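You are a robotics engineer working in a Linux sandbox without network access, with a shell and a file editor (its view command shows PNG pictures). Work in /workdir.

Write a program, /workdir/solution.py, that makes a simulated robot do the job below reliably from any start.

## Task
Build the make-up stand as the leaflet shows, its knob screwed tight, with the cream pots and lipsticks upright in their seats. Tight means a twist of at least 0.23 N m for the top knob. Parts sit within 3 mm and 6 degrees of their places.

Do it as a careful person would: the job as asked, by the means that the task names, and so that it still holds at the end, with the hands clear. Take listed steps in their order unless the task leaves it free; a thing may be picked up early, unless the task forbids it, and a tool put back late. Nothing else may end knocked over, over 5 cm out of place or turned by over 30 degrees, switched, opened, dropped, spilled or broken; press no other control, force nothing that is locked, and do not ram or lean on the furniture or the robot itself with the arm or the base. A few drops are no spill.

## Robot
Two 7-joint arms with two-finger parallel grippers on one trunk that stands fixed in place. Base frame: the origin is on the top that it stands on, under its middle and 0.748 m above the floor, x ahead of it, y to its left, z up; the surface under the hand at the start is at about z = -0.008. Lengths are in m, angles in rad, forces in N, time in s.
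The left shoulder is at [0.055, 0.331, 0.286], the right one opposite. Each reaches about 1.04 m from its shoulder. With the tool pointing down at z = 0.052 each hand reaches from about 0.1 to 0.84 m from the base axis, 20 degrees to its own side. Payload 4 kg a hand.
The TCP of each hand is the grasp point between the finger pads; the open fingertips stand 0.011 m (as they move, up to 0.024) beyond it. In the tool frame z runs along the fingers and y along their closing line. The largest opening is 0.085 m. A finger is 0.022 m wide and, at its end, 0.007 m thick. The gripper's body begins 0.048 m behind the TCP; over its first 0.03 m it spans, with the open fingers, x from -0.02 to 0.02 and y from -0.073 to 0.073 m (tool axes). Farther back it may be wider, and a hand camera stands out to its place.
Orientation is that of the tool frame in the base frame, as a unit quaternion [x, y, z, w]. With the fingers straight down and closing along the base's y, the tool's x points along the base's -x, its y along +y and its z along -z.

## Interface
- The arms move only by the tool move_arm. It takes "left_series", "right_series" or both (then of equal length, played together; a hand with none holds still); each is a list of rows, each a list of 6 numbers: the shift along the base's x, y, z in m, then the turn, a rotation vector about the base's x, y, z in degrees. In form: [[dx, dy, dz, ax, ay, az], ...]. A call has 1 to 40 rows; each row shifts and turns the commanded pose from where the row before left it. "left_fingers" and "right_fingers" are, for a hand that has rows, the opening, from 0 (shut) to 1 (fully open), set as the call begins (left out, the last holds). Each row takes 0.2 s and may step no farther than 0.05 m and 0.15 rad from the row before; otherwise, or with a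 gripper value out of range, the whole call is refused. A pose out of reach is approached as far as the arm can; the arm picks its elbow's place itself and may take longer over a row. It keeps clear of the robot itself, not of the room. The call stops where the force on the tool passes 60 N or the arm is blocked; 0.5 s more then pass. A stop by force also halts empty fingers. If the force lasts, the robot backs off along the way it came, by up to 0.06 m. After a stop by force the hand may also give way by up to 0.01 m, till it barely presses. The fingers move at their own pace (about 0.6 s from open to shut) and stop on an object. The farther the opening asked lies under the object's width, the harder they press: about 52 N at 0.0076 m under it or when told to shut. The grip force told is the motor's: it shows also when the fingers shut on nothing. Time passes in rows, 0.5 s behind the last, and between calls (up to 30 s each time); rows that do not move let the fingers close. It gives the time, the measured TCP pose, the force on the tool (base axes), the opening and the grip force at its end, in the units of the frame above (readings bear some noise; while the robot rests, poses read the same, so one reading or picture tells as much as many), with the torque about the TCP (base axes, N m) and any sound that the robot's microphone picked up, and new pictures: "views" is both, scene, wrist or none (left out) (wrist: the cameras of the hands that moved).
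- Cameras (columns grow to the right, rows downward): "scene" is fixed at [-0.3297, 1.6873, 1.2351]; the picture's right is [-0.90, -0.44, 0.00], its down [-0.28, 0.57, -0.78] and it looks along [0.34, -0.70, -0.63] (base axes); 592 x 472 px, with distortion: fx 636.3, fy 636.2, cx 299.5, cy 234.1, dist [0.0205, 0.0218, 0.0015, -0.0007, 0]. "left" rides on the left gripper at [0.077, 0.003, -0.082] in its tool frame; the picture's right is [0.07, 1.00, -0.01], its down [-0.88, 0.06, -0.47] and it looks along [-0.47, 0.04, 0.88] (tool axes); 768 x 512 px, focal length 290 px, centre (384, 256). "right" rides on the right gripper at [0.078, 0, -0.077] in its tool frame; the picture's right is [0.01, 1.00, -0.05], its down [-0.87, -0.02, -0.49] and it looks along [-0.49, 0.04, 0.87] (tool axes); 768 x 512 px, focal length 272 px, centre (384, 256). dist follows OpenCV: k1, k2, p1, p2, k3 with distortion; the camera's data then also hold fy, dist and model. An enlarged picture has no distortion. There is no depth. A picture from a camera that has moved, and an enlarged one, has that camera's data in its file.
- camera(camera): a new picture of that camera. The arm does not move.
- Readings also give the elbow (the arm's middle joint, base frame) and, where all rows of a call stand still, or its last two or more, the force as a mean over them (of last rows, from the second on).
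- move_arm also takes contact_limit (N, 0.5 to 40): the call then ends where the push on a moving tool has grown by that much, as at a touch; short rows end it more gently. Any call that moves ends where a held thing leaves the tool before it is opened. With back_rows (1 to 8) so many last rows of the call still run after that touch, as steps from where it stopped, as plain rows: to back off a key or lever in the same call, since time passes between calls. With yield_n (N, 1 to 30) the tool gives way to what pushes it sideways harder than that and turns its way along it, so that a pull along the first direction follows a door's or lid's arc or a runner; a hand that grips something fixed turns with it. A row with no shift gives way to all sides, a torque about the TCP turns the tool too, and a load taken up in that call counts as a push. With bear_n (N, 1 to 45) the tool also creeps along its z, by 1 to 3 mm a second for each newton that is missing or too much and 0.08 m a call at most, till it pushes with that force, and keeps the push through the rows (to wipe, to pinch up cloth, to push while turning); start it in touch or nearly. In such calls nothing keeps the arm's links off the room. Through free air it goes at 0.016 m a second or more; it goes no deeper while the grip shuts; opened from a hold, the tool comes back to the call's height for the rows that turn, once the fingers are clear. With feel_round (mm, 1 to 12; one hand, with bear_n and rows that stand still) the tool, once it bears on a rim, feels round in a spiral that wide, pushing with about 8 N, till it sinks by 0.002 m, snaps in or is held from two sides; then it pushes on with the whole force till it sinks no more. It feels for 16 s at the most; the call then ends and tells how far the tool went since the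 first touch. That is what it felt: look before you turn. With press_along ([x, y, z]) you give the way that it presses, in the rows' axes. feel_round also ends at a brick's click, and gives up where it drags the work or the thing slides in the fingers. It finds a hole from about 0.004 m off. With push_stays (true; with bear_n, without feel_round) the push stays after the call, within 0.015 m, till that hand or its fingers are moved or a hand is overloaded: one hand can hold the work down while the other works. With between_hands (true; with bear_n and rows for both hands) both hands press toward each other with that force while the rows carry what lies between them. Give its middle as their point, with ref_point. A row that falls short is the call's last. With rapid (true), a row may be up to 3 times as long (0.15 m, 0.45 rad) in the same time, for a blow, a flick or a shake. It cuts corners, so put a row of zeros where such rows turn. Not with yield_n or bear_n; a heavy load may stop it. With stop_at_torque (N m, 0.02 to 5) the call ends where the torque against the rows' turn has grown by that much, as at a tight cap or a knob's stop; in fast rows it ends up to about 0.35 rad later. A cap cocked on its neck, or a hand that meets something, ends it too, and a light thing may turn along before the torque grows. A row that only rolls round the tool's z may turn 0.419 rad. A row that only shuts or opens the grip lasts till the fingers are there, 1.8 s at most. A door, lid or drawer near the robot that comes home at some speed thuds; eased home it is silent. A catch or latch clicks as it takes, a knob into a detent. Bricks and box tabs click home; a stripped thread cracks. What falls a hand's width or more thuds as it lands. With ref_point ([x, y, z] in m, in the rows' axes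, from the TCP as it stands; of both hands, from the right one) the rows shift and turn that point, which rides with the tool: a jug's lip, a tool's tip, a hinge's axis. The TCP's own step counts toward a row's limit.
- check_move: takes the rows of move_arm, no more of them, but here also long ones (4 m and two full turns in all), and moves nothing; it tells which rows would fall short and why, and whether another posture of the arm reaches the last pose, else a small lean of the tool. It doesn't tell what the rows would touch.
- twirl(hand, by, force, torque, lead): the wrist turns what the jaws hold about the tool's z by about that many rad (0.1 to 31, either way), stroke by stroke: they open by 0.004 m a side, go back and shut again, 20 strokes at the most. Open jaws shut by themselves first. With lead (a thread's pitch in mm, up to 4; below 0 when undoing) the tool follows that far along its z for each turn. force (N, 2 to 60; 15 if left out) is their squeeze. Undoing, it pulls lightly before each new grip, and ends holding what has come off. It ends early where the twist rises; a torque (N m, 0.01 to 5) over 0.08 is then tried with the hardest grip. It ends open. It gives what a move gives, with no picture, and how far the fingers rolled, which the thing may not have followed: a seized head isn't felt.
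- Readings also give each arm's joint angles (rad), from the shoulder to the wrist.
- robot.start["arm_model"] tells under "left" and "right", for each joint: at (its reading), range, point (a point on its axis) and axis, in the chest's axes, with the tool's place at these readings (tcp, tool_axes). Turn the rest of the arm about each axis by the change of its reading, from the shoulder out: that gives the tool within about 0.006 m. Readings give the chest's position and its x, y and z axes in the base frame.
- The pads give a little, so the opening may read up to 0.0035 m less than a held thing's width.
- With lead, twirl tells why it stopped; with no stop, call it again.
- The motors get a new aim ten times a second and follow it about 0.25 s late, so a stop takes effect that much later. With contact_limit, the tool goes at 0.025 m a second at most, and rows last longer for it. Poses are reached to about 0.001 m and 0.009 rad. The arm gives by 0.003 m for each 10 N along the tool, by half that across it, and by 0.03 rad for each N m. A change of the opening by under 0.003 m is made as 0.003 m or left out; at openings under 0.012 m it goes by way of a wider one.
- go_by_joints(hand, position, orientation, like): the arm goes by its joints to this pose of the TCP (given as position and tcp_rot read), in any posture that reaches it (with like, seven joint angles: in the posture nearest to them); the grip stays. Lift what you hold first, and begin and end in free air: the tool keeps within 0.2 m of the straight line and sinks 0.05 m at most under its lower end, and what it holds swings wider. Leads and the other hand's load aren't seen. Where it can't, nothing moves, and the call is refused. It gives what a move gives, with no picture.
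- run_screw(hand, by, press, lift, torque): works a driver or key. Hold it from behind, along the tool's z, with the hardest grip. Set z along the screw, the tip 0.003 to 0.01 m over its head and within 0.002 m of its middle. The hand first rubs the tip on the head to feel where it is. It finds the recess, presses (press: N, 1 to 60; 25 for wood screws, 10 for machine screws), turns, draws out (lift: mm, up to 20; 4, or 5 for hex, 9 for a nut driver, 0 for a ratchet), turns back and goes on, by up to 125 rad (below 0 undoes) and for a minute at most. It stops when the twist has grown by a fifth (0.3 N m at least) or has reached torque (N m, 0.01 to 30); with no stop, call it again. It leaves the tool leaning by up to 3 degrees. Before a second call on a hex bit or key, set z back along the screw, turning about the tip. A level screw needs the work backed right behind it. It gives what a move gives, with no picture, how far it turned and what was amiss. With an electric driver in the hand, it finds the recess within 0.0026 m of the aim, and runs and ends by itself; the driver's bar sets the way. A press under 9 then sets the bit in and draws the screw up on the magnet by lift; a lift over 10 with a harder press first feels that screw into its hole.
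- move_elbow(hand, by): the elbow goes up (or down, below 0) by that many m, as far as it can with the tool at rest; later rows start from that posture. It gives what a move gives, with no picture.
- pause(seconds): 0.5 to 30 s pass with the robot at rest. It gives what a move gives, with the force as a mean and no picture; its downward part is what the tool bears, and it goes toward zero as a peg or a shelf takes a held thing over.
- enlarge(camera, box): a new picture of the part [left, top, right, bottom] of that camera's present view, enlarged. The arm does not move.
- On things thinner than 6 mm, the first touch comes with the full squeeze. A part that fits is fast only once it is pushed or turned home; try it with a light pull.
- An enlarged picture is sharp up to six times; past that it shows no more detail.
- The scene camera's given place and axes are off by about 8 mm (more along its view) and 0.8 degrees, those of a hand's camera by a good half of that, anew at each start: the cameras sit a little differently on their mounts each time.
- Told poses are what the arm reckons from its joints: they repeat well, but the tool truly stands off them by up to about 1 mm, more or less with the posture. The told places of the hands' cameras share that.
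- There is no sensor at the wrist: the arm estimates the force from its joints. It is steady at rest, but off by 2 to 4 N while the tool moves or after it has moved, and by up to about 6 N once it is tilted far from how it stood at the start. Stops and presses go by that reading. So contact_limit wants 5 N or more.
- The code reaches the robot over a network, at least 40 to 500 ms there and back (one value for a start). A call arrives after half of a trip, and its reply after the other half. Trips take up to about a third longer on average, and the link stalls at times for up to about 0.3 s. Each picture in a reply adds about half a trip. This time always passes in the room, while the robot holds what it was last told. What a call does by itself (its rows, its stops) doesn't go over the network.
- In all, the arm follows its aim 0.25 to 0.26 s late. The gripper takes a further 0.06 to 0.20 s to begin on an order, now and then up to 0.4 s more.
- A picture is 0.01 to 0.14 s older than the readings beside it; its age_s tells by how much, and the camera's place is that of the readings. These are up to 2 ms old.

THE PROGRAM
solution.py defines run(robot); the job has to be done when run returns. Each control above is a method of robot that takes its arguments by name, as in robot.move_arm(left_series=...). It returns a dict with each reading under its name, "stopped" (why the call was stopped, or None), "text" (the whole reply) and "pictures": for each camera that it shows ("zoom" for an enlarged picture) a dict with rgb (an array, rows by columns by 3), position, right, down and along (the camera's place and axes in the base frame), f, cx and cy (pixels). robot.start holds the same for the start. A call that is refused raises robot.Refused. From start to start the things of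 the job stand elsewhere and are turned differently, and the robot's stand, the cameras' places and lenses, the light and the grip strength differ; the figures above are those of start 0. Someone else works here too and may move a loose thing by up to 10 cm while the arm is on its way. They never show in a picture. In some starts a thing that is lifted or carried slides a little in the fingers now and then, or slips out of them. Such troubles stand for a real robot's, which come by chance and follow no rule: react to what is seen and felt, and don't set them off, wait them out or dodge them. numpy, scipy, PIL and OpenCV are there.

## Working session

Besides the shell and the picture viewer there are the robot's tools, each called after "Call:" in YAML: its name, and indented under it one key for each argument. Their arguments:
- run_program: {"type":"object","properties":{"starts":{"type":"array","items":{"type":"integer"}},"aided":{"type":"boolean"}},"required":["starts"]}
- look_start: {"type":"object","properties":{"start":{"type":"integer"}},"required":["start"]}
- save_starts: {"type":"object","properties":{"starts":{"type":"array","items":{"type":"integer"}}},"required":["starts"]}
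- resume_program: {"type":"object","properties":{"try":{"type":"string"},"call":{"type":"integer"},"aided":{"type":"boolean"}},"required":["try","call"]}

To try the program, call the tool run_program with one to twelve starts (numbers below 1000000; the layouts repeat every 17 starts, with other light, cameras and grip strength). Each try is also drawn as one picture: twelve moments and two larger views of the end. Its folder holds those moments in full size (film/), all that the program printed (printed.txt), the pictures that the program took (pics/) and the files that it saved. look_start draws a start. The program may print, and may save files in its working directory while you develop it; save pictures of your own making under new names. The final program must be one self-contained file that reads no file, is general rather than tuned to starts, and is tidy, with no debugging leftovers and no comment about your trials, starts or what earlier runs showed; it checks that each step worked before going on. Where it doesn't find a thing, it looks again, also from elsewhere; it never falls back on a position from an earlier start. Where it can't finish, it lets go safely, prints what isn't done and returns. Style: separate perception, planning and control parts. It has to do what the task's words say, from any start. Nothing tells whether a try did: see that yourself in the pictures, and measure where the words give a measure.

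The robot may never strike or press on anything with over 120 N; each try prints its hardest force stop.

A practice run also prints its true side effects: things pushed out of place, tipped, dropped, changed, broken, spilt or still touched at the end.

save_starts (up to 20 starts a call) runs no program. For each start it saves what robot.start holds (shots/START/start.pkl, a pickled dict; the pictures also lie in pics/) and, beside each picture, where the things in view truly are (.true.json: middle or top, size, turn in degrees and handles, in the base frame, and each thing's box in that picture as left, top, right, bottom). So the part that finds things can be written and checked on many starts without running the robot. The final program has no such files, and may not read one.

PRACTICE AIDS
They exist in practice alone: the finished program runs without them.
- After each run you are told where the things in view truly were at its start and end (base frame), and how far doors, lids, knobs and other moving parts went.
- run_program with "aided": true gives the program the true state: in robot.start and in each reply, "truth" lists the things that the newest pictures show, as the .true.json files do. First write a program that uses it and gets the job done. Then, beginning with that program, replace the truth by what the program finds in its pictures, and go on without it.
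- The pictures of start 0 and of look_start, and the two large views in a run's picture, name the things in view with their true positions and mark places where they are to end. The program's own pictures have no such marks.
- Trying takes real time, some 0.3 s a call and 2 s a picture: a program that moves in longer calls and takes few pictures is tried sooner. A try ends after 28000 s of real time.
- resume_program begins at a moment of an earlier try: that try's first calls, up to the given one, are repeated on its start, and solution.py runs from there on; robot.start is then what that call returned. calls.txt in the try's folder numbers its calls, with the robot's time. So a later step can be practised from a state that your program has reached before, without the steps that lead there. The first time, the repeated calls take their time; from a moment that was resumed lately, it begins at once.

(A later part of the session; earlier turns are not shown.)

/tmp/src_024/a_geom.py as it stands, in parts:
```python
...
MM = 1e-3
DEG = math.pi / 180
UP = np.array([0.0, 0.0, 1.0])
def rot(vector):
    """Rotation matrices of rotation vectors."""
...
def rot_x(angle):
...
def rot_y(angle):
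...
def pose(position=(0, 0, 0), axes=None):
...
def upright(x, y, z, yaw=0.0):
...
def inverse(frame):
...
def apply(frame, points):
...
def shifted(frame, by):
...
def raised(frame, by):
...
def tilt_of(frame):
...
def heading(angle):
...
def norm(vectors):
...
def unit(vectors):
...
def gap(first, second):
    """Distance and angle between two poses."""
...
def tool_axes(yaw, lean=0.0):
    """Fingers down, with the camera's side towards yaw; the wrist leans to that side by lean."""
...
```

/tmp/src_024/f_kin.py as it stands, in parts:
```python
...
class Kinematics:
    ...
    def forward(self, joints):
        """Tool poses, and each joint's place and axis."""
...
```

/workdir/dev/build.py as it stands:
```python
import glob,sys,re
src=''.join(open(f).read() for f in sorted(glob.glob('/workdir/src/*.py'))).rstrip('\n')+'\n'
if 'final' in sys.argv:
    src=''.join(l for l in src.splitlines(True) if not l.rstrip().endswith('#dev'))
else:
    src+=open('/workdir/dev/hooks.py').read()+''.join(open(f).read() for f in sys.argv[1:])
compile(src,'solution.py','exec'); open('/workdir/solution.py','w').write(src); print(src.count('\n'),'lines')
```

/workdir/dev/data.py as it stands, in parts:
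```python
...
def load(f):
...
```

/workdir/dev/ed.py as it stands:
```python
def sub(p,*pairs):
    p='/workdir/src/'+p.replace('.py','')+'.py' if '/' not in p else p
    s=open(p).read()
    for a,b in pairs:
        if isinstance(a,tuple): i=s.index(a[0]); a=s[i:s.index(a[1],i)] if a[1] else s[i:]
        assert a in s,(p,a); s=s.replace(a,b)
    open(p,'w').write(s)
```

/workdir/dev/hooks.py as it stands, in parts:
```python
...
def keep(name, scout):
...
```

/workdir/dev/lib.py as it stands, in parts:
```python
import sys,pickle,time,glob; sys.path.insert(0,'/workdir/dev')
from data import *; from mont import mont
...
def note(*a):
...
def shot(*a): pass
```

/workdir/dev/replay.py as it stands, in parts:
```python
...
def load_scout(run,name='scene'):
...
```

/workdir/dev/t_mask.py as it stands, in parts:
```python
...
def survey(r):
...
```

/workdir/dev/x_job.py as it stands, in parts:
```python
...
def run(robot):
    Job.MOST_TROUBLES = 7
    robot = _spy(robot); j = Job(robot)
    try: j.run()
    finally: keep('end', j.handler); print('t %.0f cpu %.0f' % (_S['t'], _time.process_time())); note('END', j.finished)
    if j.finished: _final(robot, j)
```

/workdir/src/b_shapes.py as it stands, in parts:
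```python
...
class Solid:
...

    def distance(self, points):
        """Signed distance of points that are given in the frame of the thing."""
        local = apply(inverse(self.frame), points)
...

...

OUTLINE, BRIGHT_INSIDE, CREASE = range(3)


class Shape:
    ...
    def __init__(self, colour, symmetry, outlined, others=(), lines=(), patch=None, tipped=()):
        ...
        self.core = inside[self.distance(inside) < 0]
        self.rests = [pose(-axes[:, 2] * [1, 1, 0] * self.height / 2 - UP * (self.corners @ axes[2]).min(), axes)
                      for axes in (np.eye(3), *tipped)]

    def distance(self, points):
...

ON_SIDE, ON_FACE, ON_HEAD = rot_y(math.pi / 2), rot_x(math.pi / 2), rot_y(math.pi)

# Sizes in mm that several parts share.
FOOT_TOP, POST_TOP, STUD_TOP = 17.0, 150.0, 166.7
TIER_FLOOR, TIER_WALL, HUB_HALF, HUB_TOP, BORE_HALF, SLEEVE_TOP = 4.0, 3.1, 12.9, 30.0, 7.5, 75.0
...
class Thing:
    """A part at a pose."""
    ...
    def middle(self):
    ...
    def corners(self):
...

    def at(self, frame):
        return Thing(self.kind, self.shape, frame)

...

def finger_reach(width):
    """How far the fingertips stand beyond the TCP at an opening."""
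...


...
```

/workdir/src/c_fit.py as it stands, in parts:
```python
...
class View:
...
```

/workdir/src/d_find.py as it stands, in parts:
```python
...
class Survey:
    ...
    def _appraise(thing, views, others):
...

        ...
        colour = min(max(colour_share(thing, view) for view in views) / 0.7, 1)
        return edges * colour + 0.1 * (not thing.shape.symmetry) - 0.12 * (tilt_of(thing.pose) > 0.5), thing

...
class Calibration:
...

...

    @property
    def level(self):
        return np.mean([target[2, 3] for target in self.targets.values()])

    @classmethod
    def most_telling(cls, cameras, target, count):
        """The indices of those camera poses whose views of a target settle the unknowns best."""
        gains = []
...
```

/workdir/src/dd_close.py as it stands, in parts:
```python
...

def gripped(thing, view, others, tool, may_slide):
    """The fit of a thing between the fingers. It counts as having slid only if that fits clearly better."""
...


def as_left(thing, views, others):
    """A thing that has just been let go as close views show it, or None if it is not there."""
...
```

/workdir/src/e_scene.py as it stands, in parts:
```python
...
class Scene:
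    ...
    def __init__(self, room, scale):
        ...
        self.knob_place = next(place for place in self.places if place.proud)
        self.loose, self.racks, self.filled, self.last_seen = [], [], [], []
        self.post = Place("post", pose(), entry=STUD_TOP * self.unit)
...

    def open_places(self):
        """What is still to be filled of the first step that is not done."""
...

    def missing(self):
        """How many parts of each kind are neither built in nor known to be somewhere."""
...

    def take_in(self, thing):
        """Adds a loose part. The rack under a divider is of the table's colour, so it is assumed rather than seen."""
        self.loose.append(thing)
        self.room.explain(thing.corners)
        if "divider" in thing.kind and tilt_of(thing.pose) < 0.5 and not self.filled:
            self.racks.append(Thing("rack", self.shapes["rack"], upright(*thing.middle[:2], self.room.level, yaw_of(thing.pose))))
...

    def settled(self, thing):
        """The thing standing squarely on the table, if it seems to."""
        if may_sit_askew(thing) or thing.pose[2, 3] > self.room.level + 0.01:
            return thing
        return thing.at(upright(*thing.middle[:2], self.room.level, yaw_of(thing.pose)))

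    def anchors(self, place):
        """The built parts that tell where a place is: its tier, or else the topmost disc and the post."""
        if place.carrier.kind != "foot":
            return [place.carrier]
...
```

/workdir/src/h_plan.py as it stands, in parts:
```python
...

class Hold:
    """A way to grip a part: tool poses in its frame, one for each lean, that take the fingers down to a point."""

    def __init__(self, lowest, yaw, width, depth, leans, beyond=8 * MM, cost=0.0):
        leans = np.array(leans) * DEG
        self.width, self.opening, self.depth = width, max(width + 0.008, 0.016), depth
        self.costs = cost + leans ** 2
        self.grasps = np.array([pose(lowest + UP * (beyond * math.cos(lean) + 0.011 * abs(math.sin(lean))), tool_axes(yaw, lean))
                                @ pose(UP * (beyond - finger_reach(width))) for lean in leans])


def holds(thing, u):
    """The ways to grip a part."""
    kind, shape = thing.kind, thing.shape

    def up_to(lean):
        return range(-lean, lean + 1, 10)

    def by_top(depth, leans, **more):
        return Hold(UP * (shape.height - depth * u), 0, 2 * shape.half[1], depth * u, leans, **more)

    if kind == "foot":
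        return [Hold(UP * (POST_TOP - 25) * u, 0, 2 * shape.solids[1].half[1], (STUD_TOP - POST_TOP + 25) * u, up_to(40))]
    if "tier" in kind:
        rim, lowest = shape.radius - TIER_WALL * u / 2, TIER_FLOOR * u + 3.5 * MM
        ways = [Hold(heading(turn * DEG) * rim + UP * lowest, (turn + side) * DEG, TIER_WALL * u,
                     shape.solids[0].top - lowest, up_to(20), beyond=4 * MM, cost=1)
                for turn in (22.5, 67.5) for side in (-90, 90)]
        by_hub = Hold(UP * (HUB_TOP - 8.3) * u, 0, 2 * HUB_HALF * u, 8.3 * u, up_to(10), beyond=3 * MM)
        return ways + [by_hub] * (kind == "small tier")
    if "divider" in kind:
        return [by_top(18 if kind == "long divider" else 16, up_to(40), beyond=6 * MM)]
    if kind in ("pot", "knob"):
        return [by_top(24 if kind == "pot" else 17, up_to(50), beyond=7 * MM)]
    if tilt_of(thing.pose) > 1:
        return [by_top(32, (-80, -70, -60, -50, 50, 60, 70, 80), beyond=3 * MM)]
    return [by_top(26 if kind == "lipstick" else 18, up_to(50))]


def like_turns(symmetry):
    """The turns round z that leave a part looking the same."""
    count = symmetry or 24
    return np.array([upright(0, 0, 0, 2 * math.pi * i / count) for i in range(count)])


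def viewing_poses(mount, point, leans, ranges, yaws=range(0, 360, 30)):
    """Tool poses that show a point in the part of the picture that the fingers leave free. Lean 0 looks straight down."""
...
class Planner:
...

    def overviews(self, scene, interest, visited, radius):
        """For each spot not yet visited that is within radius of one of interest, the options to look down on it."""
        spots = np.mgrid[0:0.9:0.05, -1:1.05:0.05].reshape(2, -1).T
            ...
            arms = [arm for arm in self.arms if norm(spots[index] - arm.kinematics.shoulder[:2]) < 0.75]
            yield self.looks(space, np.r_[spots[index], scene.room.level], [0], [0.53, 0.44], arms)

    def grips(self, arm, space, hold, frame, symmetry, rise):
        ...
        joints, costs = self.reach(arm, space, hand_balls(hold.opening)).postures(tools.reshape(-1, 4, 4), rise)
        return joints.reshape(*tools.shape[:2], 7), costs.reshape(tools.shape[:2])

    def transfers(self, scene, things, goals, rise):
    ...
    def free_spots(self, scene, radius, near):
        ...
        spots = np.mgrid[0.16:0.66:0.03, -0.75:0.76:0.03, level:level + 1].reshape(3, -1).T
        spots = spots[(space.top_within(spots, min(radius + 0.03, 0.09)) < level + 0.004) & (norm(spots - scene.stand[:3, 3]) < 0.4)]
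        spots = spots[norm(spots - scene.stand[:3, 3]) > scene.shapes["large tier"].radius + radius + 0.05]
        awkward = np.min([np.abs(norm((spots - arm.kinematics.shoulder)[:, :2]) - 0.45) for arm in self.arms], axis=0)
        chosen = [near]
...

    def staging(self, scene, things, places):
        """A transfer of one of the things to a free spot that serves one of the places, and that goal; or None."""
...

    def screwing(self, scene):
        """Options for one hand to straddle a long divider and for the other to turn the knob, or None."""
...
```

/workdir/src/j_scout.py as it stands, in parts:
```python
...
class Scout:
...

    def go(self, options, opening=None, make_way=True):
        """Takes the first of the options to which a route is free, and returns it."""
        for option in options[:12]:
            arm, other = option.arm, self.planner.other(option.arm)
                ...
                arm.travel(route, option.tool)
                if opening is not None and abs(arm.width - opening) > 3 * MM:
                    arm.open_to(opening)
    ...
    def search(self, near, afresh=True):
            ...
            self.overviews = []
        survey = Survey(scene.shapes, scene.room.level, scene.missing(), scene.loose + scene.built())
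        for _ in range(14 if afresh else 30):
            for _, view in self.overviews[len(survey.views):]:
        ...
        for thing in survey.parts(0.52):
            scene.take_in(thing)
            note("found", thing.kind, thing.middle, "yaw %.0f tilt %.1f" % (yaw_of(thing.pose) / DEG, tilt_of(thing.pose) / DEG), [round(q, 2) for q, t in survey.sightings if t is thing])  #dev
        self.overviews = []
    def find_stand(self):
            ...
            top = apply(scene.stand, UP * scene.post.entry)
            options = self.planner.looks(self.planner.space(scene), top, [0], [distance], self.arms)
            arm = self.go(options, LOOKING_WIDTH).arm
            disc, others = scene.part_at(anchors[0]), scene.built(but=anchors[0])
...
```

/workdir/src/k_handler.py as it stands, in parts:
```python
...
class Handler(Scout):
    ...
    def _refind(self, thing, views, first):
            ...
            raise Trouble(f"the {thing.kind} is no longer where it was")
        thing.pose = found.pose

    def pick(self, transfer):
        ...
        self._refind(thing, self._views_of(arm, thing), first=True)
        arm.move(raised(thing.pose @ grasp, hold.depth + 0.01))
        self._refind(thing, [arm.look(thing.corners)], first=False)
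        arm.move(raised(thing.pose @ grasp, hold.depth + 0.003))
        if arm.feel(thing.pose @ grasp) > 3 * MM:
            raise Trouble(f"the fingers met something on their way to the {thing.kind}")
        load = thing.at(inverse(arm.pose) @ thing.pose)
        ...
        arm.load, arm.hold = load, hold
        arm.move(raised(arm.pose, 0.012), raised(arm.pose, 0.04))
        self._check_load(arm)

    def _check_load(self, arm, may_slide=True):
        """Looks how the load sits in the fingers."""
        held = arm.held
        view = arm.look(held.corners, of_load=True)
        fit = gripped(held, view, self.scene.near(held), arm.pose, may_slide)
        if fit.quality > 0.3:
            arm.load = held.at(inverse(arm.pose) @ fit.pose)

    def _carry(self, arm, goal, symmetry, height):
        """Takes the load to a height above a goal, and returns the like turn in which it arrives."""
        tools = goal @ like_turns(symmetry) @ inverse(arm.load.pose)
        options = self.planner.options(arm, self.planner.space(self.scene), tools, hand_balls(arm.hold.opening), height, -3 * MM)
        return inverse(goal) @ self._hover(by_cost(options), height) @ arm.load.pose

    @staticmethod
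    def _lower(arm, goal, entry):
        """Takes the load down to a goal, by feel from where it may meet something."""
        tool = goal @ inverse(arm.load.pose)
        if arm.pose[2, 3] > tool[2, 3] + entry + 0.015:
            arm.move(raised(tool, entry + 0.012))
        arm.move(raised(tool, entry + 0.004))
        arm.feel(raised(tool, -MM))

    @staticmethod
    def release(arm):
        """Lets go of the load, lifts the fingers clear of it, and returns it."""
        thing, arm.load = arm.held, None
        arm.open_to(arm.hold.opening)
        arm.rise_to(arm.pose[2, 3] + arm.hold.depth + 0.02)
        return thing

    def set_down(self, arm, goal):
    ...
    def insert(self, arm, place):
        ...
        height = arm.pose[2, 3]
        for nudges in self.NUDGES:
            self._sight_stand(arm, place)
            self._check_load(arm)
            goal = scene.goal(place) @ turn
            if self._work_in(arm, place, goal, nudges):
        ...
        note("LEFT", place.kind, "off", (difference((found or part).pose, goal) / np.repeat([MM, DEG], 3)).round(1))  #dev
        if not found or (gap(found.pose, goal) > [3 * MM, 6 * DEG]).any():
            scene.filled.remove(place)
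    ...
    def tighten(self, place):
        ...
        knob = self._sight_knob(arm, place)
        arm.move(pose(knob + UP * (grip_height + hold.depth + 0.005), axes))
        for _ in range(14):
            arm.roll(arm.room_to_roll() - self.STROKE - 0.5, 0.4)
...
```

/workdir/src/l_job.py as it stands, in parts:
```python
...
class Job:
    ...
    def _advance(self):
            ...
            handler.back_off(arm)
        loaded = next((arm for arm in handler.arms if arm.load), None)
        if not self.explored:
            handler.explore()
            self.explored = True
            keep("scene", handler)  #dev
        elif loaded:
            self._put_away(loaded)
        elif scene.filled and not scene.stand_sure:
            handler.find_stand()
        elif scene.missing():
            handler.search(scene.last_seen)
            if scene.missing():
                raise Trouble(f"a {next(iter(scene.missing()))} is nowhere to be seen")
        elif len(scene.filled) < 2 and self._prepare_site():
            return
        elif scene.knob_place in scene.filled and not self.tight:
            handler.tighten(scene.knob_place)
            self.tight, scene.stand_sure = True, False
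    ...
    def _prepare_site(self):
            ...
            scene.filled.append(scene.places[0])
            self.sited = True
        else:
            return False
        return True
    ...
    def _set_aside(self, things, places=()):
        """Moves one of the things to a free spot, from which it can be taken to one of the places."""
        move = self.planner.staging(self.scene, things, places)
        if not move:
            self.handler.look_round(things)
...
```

View /tmp/m.png

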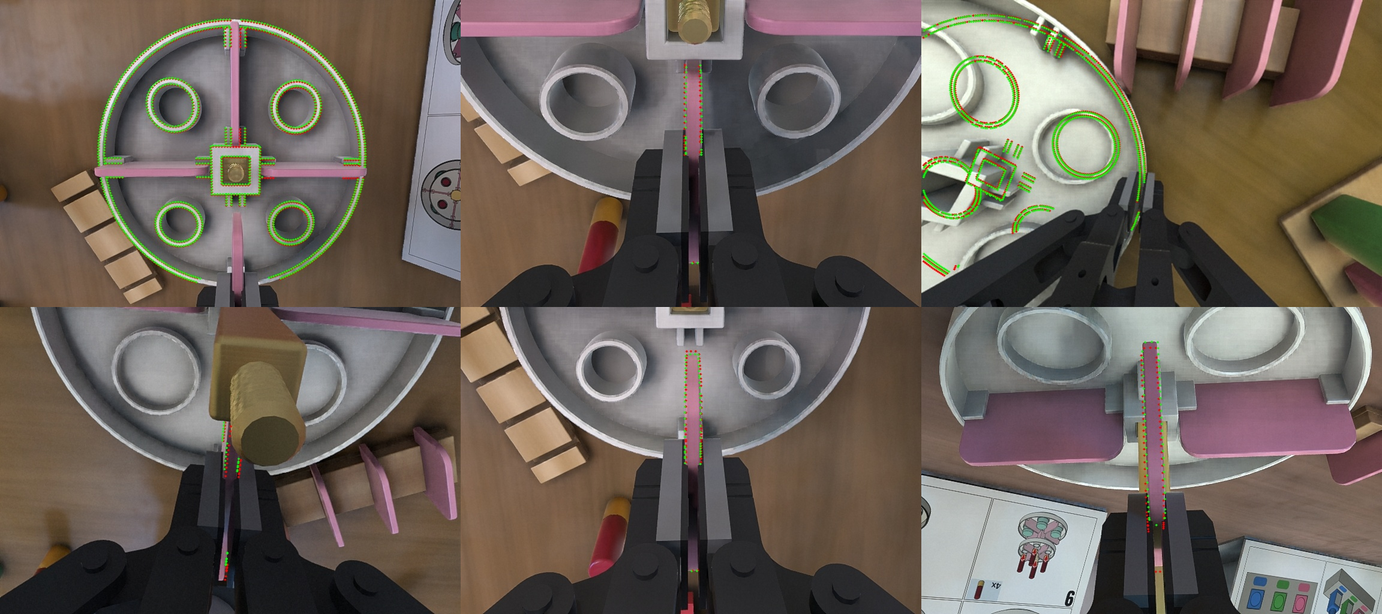

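```bash
cd /workdir && cat > /tmp/e.py <<'EOF'
import sys; sys.path.insert(0,'/workdir/dev')
from ed import sub
sub('b_shapes',
(('        self.rests = [pose(-axes','    def distance(self, points):\n        return np.min'),'''        self.rests = [self.resting(axes) for axes in (UPRIGHT, *tipped)]

    def resting(self, axes):
        """Its pose when it has these axes and rests on the middle of a level."""
        return pose(-axes[:, 2] * [1, 1, 0] * self.height / 2 - UP * (self.corners @ axes[2]).min(), axes)

'''),
('ON_SIDE, ON_FACE, ON_HEAD = rot_y(math.pi / 2), rot_x(math.pi / 2), rot_y(math.pi)\n\n',''),
('OUTLINE, BRIGHT_INSIDE, CREASE = range(3)\n','OUTLINE, BRIGHT_INSIDE, CREASE = range(3)\nUPRIGHT, ON_SIDE, ON_FACE, ON_HEAD = np.eye(3), rot_y(math.pi / 2), rot_x(math.pi / 2), rot_y(math.pi)\n'),
('''    def at(self, frame):
        return Thing(''','''    @property
    def tipped(self):
        return tilt_of(self.pose) > 20 * DEG

    def at(self, frame):
        return Thing('''))
sub('h_plan',
(('class Hold:','def like_turns'),'''class Hold:
    """A way to grip a part: tool poses in its frame, one for each lean, that take the fingers down to a point.

    The point is given for the part at the pose rest. From there the fingers go on by plunge, perhaps to the table.
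    """

    def __init__(self, lowest, yaw, width, leans, beyond=8 * MM, cost=0.0, rest=np.eye(4), plunge=0.0):
        leans = np.array(leans) * DEG
        self.width, self.opening, self.plunge = width, max(width + 0.008, 0.016), plunge
        self.costs = cost + leans ** 2
        pads = [pose(lowest + UP * (beyond * math.cos(lean) + 0.011 * abs(math.sin(lean))), tool_axes(yaw, lean)) for lean in leans]
        self.grasps = inverse(rest) @ pads @ pose(UP * (beyond - finger_reach(width)))

    def withdrawn(self, tool, thing, by):
        """A tool that grips a thing, drawn up in the plane of its pads till the fingertips are that far from it."""
        way = unit(UP - tool[:3, 1] * tool[2, 1])
        tips = apply(tool, [(side, 0, finger_reach(self.width)) for side in (-0.011, 0.011)])
        return shifted(tool, way * ((thing.corners @ way).max() - (tips @ way).min() + by))


def holds(thing, u):
    """The ways to grip a part."""
    kind, shape = thing.kind, thing.shape

    def up_to(lean):
        return range(-lean, lean + 1, 10)

    def by_top(depth, lean, axes=UPRIGHT, **more):
        _, width, height = np.ptp(shape.corners @ axes.T, axis=0)
        return Hold(UP * max(height - depth * u, 4 * MM), 0, width, up_to(lean), rest=shape.resting(axes), **more)

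    if kind == "foot":
        return [Hold(UP * (POST_TOP - 25) * u, 0, 2 * shape.solids[1].half[1], up_to(40))]
    if "tier" in kind:
        rim, lowest = shape.radius - TIER_WALL * u / 2, TIER_FLOOR * u + 3.5 * MM
        ways = [Hold(heading(turn * DEG) * rim + UP * lowest, (turn + side) * DEG, TIER_WALL * u, up_to(20), beyond=4 * MM, cost=1)
                for turn in (22.5, 67.5) for side in (-90, 90)]
        by_hub = Hold(UP * (HUB_TOP - 8.3) * u, 0, 2 * HUB_HALF * u, up_to(10), beyond=3 * MM)
        return ways + [by_hub] * (kind == "small tier")
    if "divider" in kind:
        usual = by_top(18 if kind == "long divider" else 16, 40, beyond=6 * MM)
        others = [by_top(16, 50, axes, cost=0.5) for axes in (ON_SIDE, ON_HEAD)] + [by_top(0, 50, ON_FACE, cost=0.5, plunge=3.7 * MM)]
    else:
        usual = by_top({"pot": 24, "knob": 17, "lipstick": 26, "sleeve": 18}[kind], 50, beyond=7 * MM)
        others = [by_top(30, 50, axes, cost=0.5) for axes in (ON_SIDE, ON_HEAD)]
    return [usual] + others * thing.tipped


'''),
('''        return joints.reshape(*tools.shape[:2], 7), costs.reshape(tools.shape[:2])
''','''        slope = 2 * crowding(1 - np.abs(tools[..., 2, 1]), 0.1, 0.85)
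        return joints.reshape(*tools.shape[:2], 7), costs.reshape(tools.shape[:2]) + slope
'''),
(('    def overviews(self','        """For each spot'),'''    def side_looks(self, scene, holder):
        """Options for the other hand to look at a load along the line in which the fingers close on it."""
        arm, held = self.other(holder), holder.held
        space = self.space(scene).with_rods(arm_rods(holder.kinematics, holder.joints))
        screens, options = scene.near(held) + holder.outlook(holder.pose).screens[:1], []
        for option in self.looks(space, held.middle, (35, 50, 65), (0.25, 0.35, 0.45), [arm]):
            view = arm.outlook(option.tool)
            worth = abs(unit(held.middle - view.eye) @ holder.pose[:3, 1]) * in_sight(held.corners, view, screens).mean()
            options.append(option._replace(cost=option.cost + 6 * crowding(worth, 0.15, 0.9)))
        return by_cost(options)

    def overviews(self, scene, interest, visited, radius):
'''),
('''            yield self.looks(space, np.r_[spots[index], scene.room.level], [0], [0.53, 0.44], arms)''',
'''            yield self.looks(space, np.r_[spots[index], scene.room.level], [0], [0.53, 0.44], [arm for arm in arms if not arm.load] or arms)'''),
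('''        spots = spots[(space.top_within(spots, min(radius + 0.03, 0.09)) < level + 0.004) & (norm(spots - scene.stand[:3, 3]) < 0.4)]
        spots = spots[norm(spots - scene.stand[:3, 3]) > scene.shapes["large tier"].radius + radius + 0.05]
''','''        ring = [0.6 * radius * heading(turn * 45 * DEG) for turn in range(8)]
        spots = spots[space.top_within(spots[:, None] + ring, 0.35 * radius + 0.03).max(1) < level + 0.004]
        away = norm(spots - scene.stand[:3, 3]) - radius
        spots = spots[(away > scene.shapes["large tier"].radius + 0.05) & (away < 0.4)]
'''),
(('    def staging(self','    def screwing'),'''    def staging(self, scene, things, places=()):
        """A transfer of one of the things to a free spot, and that goal; or None.

        From there it can be taken to one of the places. Failing that, a tipped thing is set as upright as it can be.
        """
        for thing in things:
            without = scene.supposing(loose=[other for other in scene.loose if other is not thing])
            spots, makeshifts = self.free_spots(scene, thing.shape.radius, thing.middle), []
            for axes in [UPRIGHT] + [ON_SIDE, ON_FACE] * thing.tipped:
                yaws = range(0, 360 // (thing.shape.symmetry or 8) if axes is UPRIGHT else 360, 45)
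                for spot in spots:
                    goals = [upright(*spot, yaw * DEG) @ thing.shape.resting(axes) for yaw in yaws]
                    moves = [move for move in zip(self.transfers(scene, [thing], goals, HOVER)[0], goals) if move[0].cost < np.inf]
                    onward = self.transfers(without, [thing.at(goal) for _, goal in moves], [scene.goal(place) for place in places], HOVER)
                    costs = [move[0].cost + min((transfer.cost for transfer in row), default=0) for move, row in zip(moves, onward)]
                    if min(costs, default=np.inf) < np.inf:
                        return moves[np.argmin(costs)]
                    makeshifts += moves * thing.tipped
                if makeshifts:
                    return min(makeshifts, key=lambda move: move[0].cost)
        return None

'''))
sub('d_find',('0.12 * (tilt_of(thing.pose) > 0.5)','0.12 * thing.tipped'))
sub('e_scene',('and tilt_of(thing.pose) < 0.5 and','and not thing.tipped and'),
(('    def missing(self','    def take_in'),'''    def missing(self, loads):
        """How many parts of each kind are neither built in, nor held, nor known to be somewhere."""
        return Counter(place.kind for place in self.places if place not in self.filled) - \\
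            Counter(thing.kind for thing in self.loose + loads)

'''),
('self.loose, self.racks, self.filled, self.last_seen = [], [], [], []','self.loose, self.racks, self.filled, self.last_seen = [], [], [], []'))
sub('dd_close',
(('def gripped','def as_left'),'''def grip_axes(tool):
    """Axes of which the second is the fingers' closing line and the third points upward."""
    level = unit(np.cross(tool[:3, 1], UP))
    return np.c_[level, tool[:3, 1], np.cross(level, tool[:3, 1])]


def steady_in_grip(thing, view, others, tool):
    """The fit of a thing that sits between the fingers about as it is thought to."""
    fit = Fit(thing, [view], [0.0007, 0.0007, 0.0002, 0.01, 0.008, 0.01], others, 2 * MM, grip_axes(tool), spacing=fine_spacing(thing))
    shot("held", view, thing, fit, others)  #dev
    return fit


def slid_in_grip(thing, view, others, tool):
    """The fit of a thing that may have slid and swung between the fingers."""
    axes = grip_axes(tool)
    swung = [thing.at(tool @ pose(axes=rot_y(angle * DEG)) @ inverse(tool) @ thing.pose) for angle in range(-20, 21, 4)]
    fit = Fit(slide(swung, view, others, 0.012, axes[:, ::2]), [view], [0.003, 0.0003, 0.003, 0.004, 0.1, 0.004], others, 2 * MM,
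              axes, spacing=fine_spacing(thing))
    shot("slid", view, thing, fit, others)  #dev
    return fit


'''))
sub('j_scout',
('''    def go(self, options, opening=None, make_way=True):
        """Takes the first of the options to which a route is free, and returns it."""
''','''    @property
    def loads(self):
        return [arm.load for arm in self.arms if arm.load]

    def go(self, options, opening=None, make_way=True):
        """Takes the first of the options to which a route is free, and returns it. An empty hand takes the opening there."""
'''),
('if opening is not None and abs(arm.width','if opening is not None and not arm.load and abs(arm.width'),
('scene.missing(),','scene.missing(self.loads),'),
('top, [0], [distance], self.arms)\n            arm = self.go(options, LOOKING_WIDTH).arm','top, [0], [distance], self.arms)\n            arm = self.go(sorted(options, key=lambda option: bool(option.arm.load)), LOOKING_WIDTH).arm'))
sub('k_handler',
('''        arm.move(raised(thing.pose @ grasp, hold.depth + 0.01))
''','''        arm.move(hold.withdrawn(thing.pose @ grasp, thing, 0.01))
'''),
('''        arm.move(raised(thing.pose @ grasp, hold.depth + 0.003))
        if arm.feel(thing.pose @ grasp) > 3 * MM:
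''','''        arm.move(hold.withdrawn(thing.pose @ grasp, thing, 0.003))
        if arm.feel(raised(thing.pose @ grasp, -hold.plunge)) > 3 * MM:
'''),
(('''        arm.move(raised(arm.pose, 0.012), raised(arm.pose, 0.04))
''','    def _carry'),'''        arm.move(raised(arm.pose, 0.012), raised(arm.pose, 0.04))

    def _check_load(self, arm, may_slide=True, in_doubt=False):
        """Looks how the load sits in the fingers. It counts as having slid only if that fits clearly better.

        The hand's own camera sees a divider that is gripped by its faces only edge on, so there the other hand's has to tell.
        """
        held, others = arm.held, self.scene.near(arm.held)
        view = arm.look(held.corners, of_load=True)
        fit = steady_in_grip(held, view, others, arm.pose)
        if "divider" in held.kind and not arm.hold.plunge:
            side_view = may_slide and (in_doubt or fit.weakest < 0.5) and self._view_from_aside(arm)
            if side_view and (slid := slid_in_grip(held, side_view, others, arm.pose)).quality > 0.6:
                fit = steady_in_grip(held.at(slid.pose), view, others, arm.pose)
        elif may_slide and fit.weakest < 0.8:
            slid = slid_in_grip(held, view, others, arm.pose)
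            if slid.quality > fit.quality - 0.02 and slid.quality + slid.weakest > fit.quality + fit.weakest + 0.2:
                note("SLID")  #dev
                fit = slid
        if fit.quality > 0.3 or fit.count < 20:
            arm.load = held.at(inverse(arm.pose) @ fit.pose)

    def _view_from_aside(self, holder):
        """A close view of an arm's load from the other hand, or None if that cannot get one."""
        try:
            arm = self.go(self.planner.side_looks(self.scene, holder), LOOKING_WIDTH, make_way=False).arm
        except NoRoute:
            return None
        view = arm.look(holder.held.corners, 0.02)
        view.screens += holder.outlook(holder.pose).screens[:1]
        self.rest(arm)
        return view

'''),
('arm.rise_to(arm.pose[2, 3] + arm.hold.depth + 0.02)','arm.rise_to(arm.hold.withdrawn(arm.pose, thing, 0.02)[2, 3])'),
('''        self._check_load(arm)
        if arm.held.corners[:, 2].min() > goal[2, 3] + 4 * MM:
''','''        self._check_load(arm, may_slide="divider" not in arm.load.kind)
        if (gap(arm.held.pose, goal) > [5 * MM, 5 * DEG]).any():
'''),
('''        for nudges in self.NUDGES:
            self._sight_stand(arm, place)
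            self._check_load(arm)
''','''        for attempt, nudges in enumerate(self.NUDGES):
            self._check_load(arm, in_doubt=attempt > 0)
            self._sight_stand(arm, place)
'''),
('''        arm.move(pose(knob + UP * (grip_height + hold.depth + 0.005), axes))
''','''        arm.move(hold.withdrawn(pose(knob + UP * grip_height, axes), scene.part_at(place).at(pose(knob)), 0.005))
'''))
sub('l_job',
(('        loaded = next(','        elif len(scene.filled) < 2'),'''        if not self.explored:
            handler.explore()
            self.explored = True
            keep("scene", handler)  #dev
        elif len(scene.filled) == 1 and not scene.stand_sure:
            scene.lose(scene.built())
            scene.filled, self.sited = [], False
        elif scene.filled and not scene.stand_sure:
            handler.find_stand()
        elif scene.missing(handler.loads):
            handler.search(scene.last_seen)
            if scene.missing(handler.loads):
                raise Trouble(f"a {next(iter(scene.missing(handler.loads)))} is nowhere to be seen")
        elif handler.loads:
            self._put_away(next(arm for arm in handler.arms if arm.load))
'''),
('''            self.sited = True
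        else:''','''            self.sited = True
            self.handler.find_stand()
        else:'''),
('''        move = self.planner.staging(self.scene, things, places)
''','''        scene, planner = self.scene, self.planner
        move = planner.staging(scene, things, places) or \\
            planner.staging(scene, planner.hindrances(scene, things + [scene.part_at(place) for place in places]))
'''))
EOF
python /tmp/e.py; cd dev; cat > tmp.py <<'EOF'
from replay import *
for r,k in (('026_start215','trouble3'),('024_start203','end'),('024_start204','end')):
    s=load_scout('/workdir/runs/'+r,k); sc=s.scene; P=s.planner; pl=sc.open_places()
    for t in [t for t in sc.loose if t.tipped]:
        print(r,t.kind,t.middle,tilt_of(t.pose)/DEG,t.pose[2,:3],t.corners[:,2].min()-sc.room.level); t0=time.time(); m=P.staging(sc,[t],pl)
        print(time.time()-t0,m and (m[0].cost,m[0].arm.name,m[0].hold.plunge,180-tilt_of(t.pose@m[0].grasp)/DEG,m[1][:3]))
EOF
python tmp.py
```

```text
026_start215 short divider [ 0.495  0.156 -0.007] 96.00918852726889 [-0.012  0.994 -0.105] -0.0007182271310658718
1.9690849781036377 (np.float64(5.221300340374963), 'left', 0.0037, 41.036586594442355, array([[-0.   , -0.   , -1.   ,  0.506],
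       [ 0.   , -1.   ,  0.   ,  0.24 ],
       [-1.   ,  0.   ,  0.   ,  0.018]]))
024_start203 short divider [ 0.492  0.259 -0.004] 88.02985642561997 [0.007 0.999 0.034] 0.0002209640248092169
2.6992313861846924 (np.float64(5.365481596428555), 'left', 0.0037, 29.657728309091624, array([[-0.   , -0.   , -1.   ,  0.537],
       [ 0.   , -1.   ,  0.   ,  0.09 ],
       [-1.   ,  0.   ,  0.   ,  0.022]]))
024_start204 long divider [ 0.345  0.775 -0.005] 92.19806853775476 [ 0.005  0.999 -0.038] -0.00028111940892449824
8.853880405426025 (np.float64(2.661782192824976), 'left', 0.0037, 19.823771842710073, array([[-0.   ,  1.   , -0.   ,  0.52 ],
       [-0.   , -0.   , -1.   ,  0.711],
       [-1.   ,  0.   ,  0.   ,  0.033]]))
```

```bash
cd /workdir && cat > /tmp/e.py <<'EOF'
import sys; sys.path.insert(0,'/workdir/dev')
from ed import sub
sub('e_scene',(('    def settled','    def anchors'),'''    def settled(self, thing):
        """The thing resting squarely on the table, if it seems to and is not in a rack."""
        axes, down = thing.pose[:3, :3], thing.corners[:, 2].min() < self.room.level + 0.01
        if not down or norm(axes[2] - axes[2].round()) > 10 * DEG or ("divider" in thing.kind and not thing.tipped):
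            return thing
        axes = rot(np.cross(axes @ axes[2].round(), UP)) @ axes
        return thing.at(pose((*thing.middle[:2], self.room.level)) @ thing.shape.resting(axes))

'''),
('''        """Adds a loose part. The rack under a divider is of the table's colour, so it is assumed rather than seen."""
''','''        """Adds a part. The rack under a divider is of the table's colour, so it is assumed rather than seen."""
        for place in self.open_places() if self.filled else []:
            if place.kind == thing.kind and self.sits_well(thing, place):
                return self.filled.append(place)
'''),
('''    def open_places(self):''','''    def sits_well(self, thing, place):
        return any((gap(thing.pose, goal) < [3 * MM, 6 * DEG]).all() for goal in self.goal(place) @ like_turns(thing.shape.symmetry or 180))

    def open_places(self):'''))
sub('h_plan',(('def like_turns','def viewing_poses'),''))
sub('b_shapes',('def finger_reach','''def like_turns(symmetry):
    """The turns round z that leave a part looking the same."""
    count = symmetry or 24
    return np.array([upright(0, 0, 0, 2 * math.pi * i / count) for i in range(count)])


def finger_reach'''))
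sub('k_handler',('        thing.pose = found.pose\n','        thing.pose = self.scene.settled(found).pose\n'),
('if not found or (gap(found.pose, goal) > [3 * MM, 6 * DEG]).any():','if not found or not scene.sits_well(found, place):'))
sub('j_scout',('            scene.take_in(thing)\n            note("found"','            scene.take_in(scene.settled(thing))\n            note("found"'),
('''scene.loose + scene.built())
''','''scene.things())
        survey.single += [scene.part_at(place).at(scene.goal(place)) for place in scene.open_places()
                          if scene.filled and place.kind in survey.wanted]
'''))
EOF
python /tmp/e.py; cat > dev/x_drop.py <<'EOF'
_rng = np.random.default_rng(); _todo = Counter(DROPS); _just = [False]
_travel0, _insert0 = Arm.travel, Handler.insert
def _insert(self, arm, place):
    _S['drop'] = _todo[place.kind] > 0 and not _just[0]
    _just[0] = False
    _insert0(self, arm, place)
def _travel(self, route, target):
    if self.load and _S.get('drop'):
        _S['drop'] = False; _just[0] = True; _todo[self.load.kind] -= 1; f = _rng.uniform(-.15, 1.1)
        if f > 0:
            self.move(self.kinematics.forward(np.array(route[:1]))[0][0]); self.swing(route[0] + min(f, 1) ** 2 * (route[1] - route[0]))
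        note('DROPPING', self.load.kind, self.held.middle)
        self._rows([np.r_[_rng.normal(0, .01, 2), 0, _rng.normal(0, .04, 2), 0]] * 3, self.width + .02)
    _travel0(self, route, target)
Arm.travel, Handler.insert = _travel, _insert
_adv0 = Job._advance
def _adv(self):
    if self.scene and len(self.scene.filled) >= STOP: self.finished = True
    else: _adv0(self)
Job._advance = _adv
EOF
sed -i "s/print('t %.0f cpu %.0f' % (_S\['t'\], _time.process_time()))/print('t %.0f cpu %.0f rss %d' % (_S['t'], _time.process_time(), __import__('resource').getrusage(0).ru_maxrss>>10))/; s/MOST_TROUBLES = 7/MOST_TROUBLES = globals().get('MOST', 7)/" dev/x_job.py
echo "DROPS={'long divider':4}; STOP=6; MOST=8" > /tmp/cfg.py; python dev/build.py /tmp/cfg.py dev/x_job.py dev/x_drop.py; (for i in $(seq 120); do sleep 20; echo $(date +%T) $(free -m | awk '/Mem/{print $3}'); done > /tmp/mem.log 2>&1 &)
```

```text
2603 lines
```

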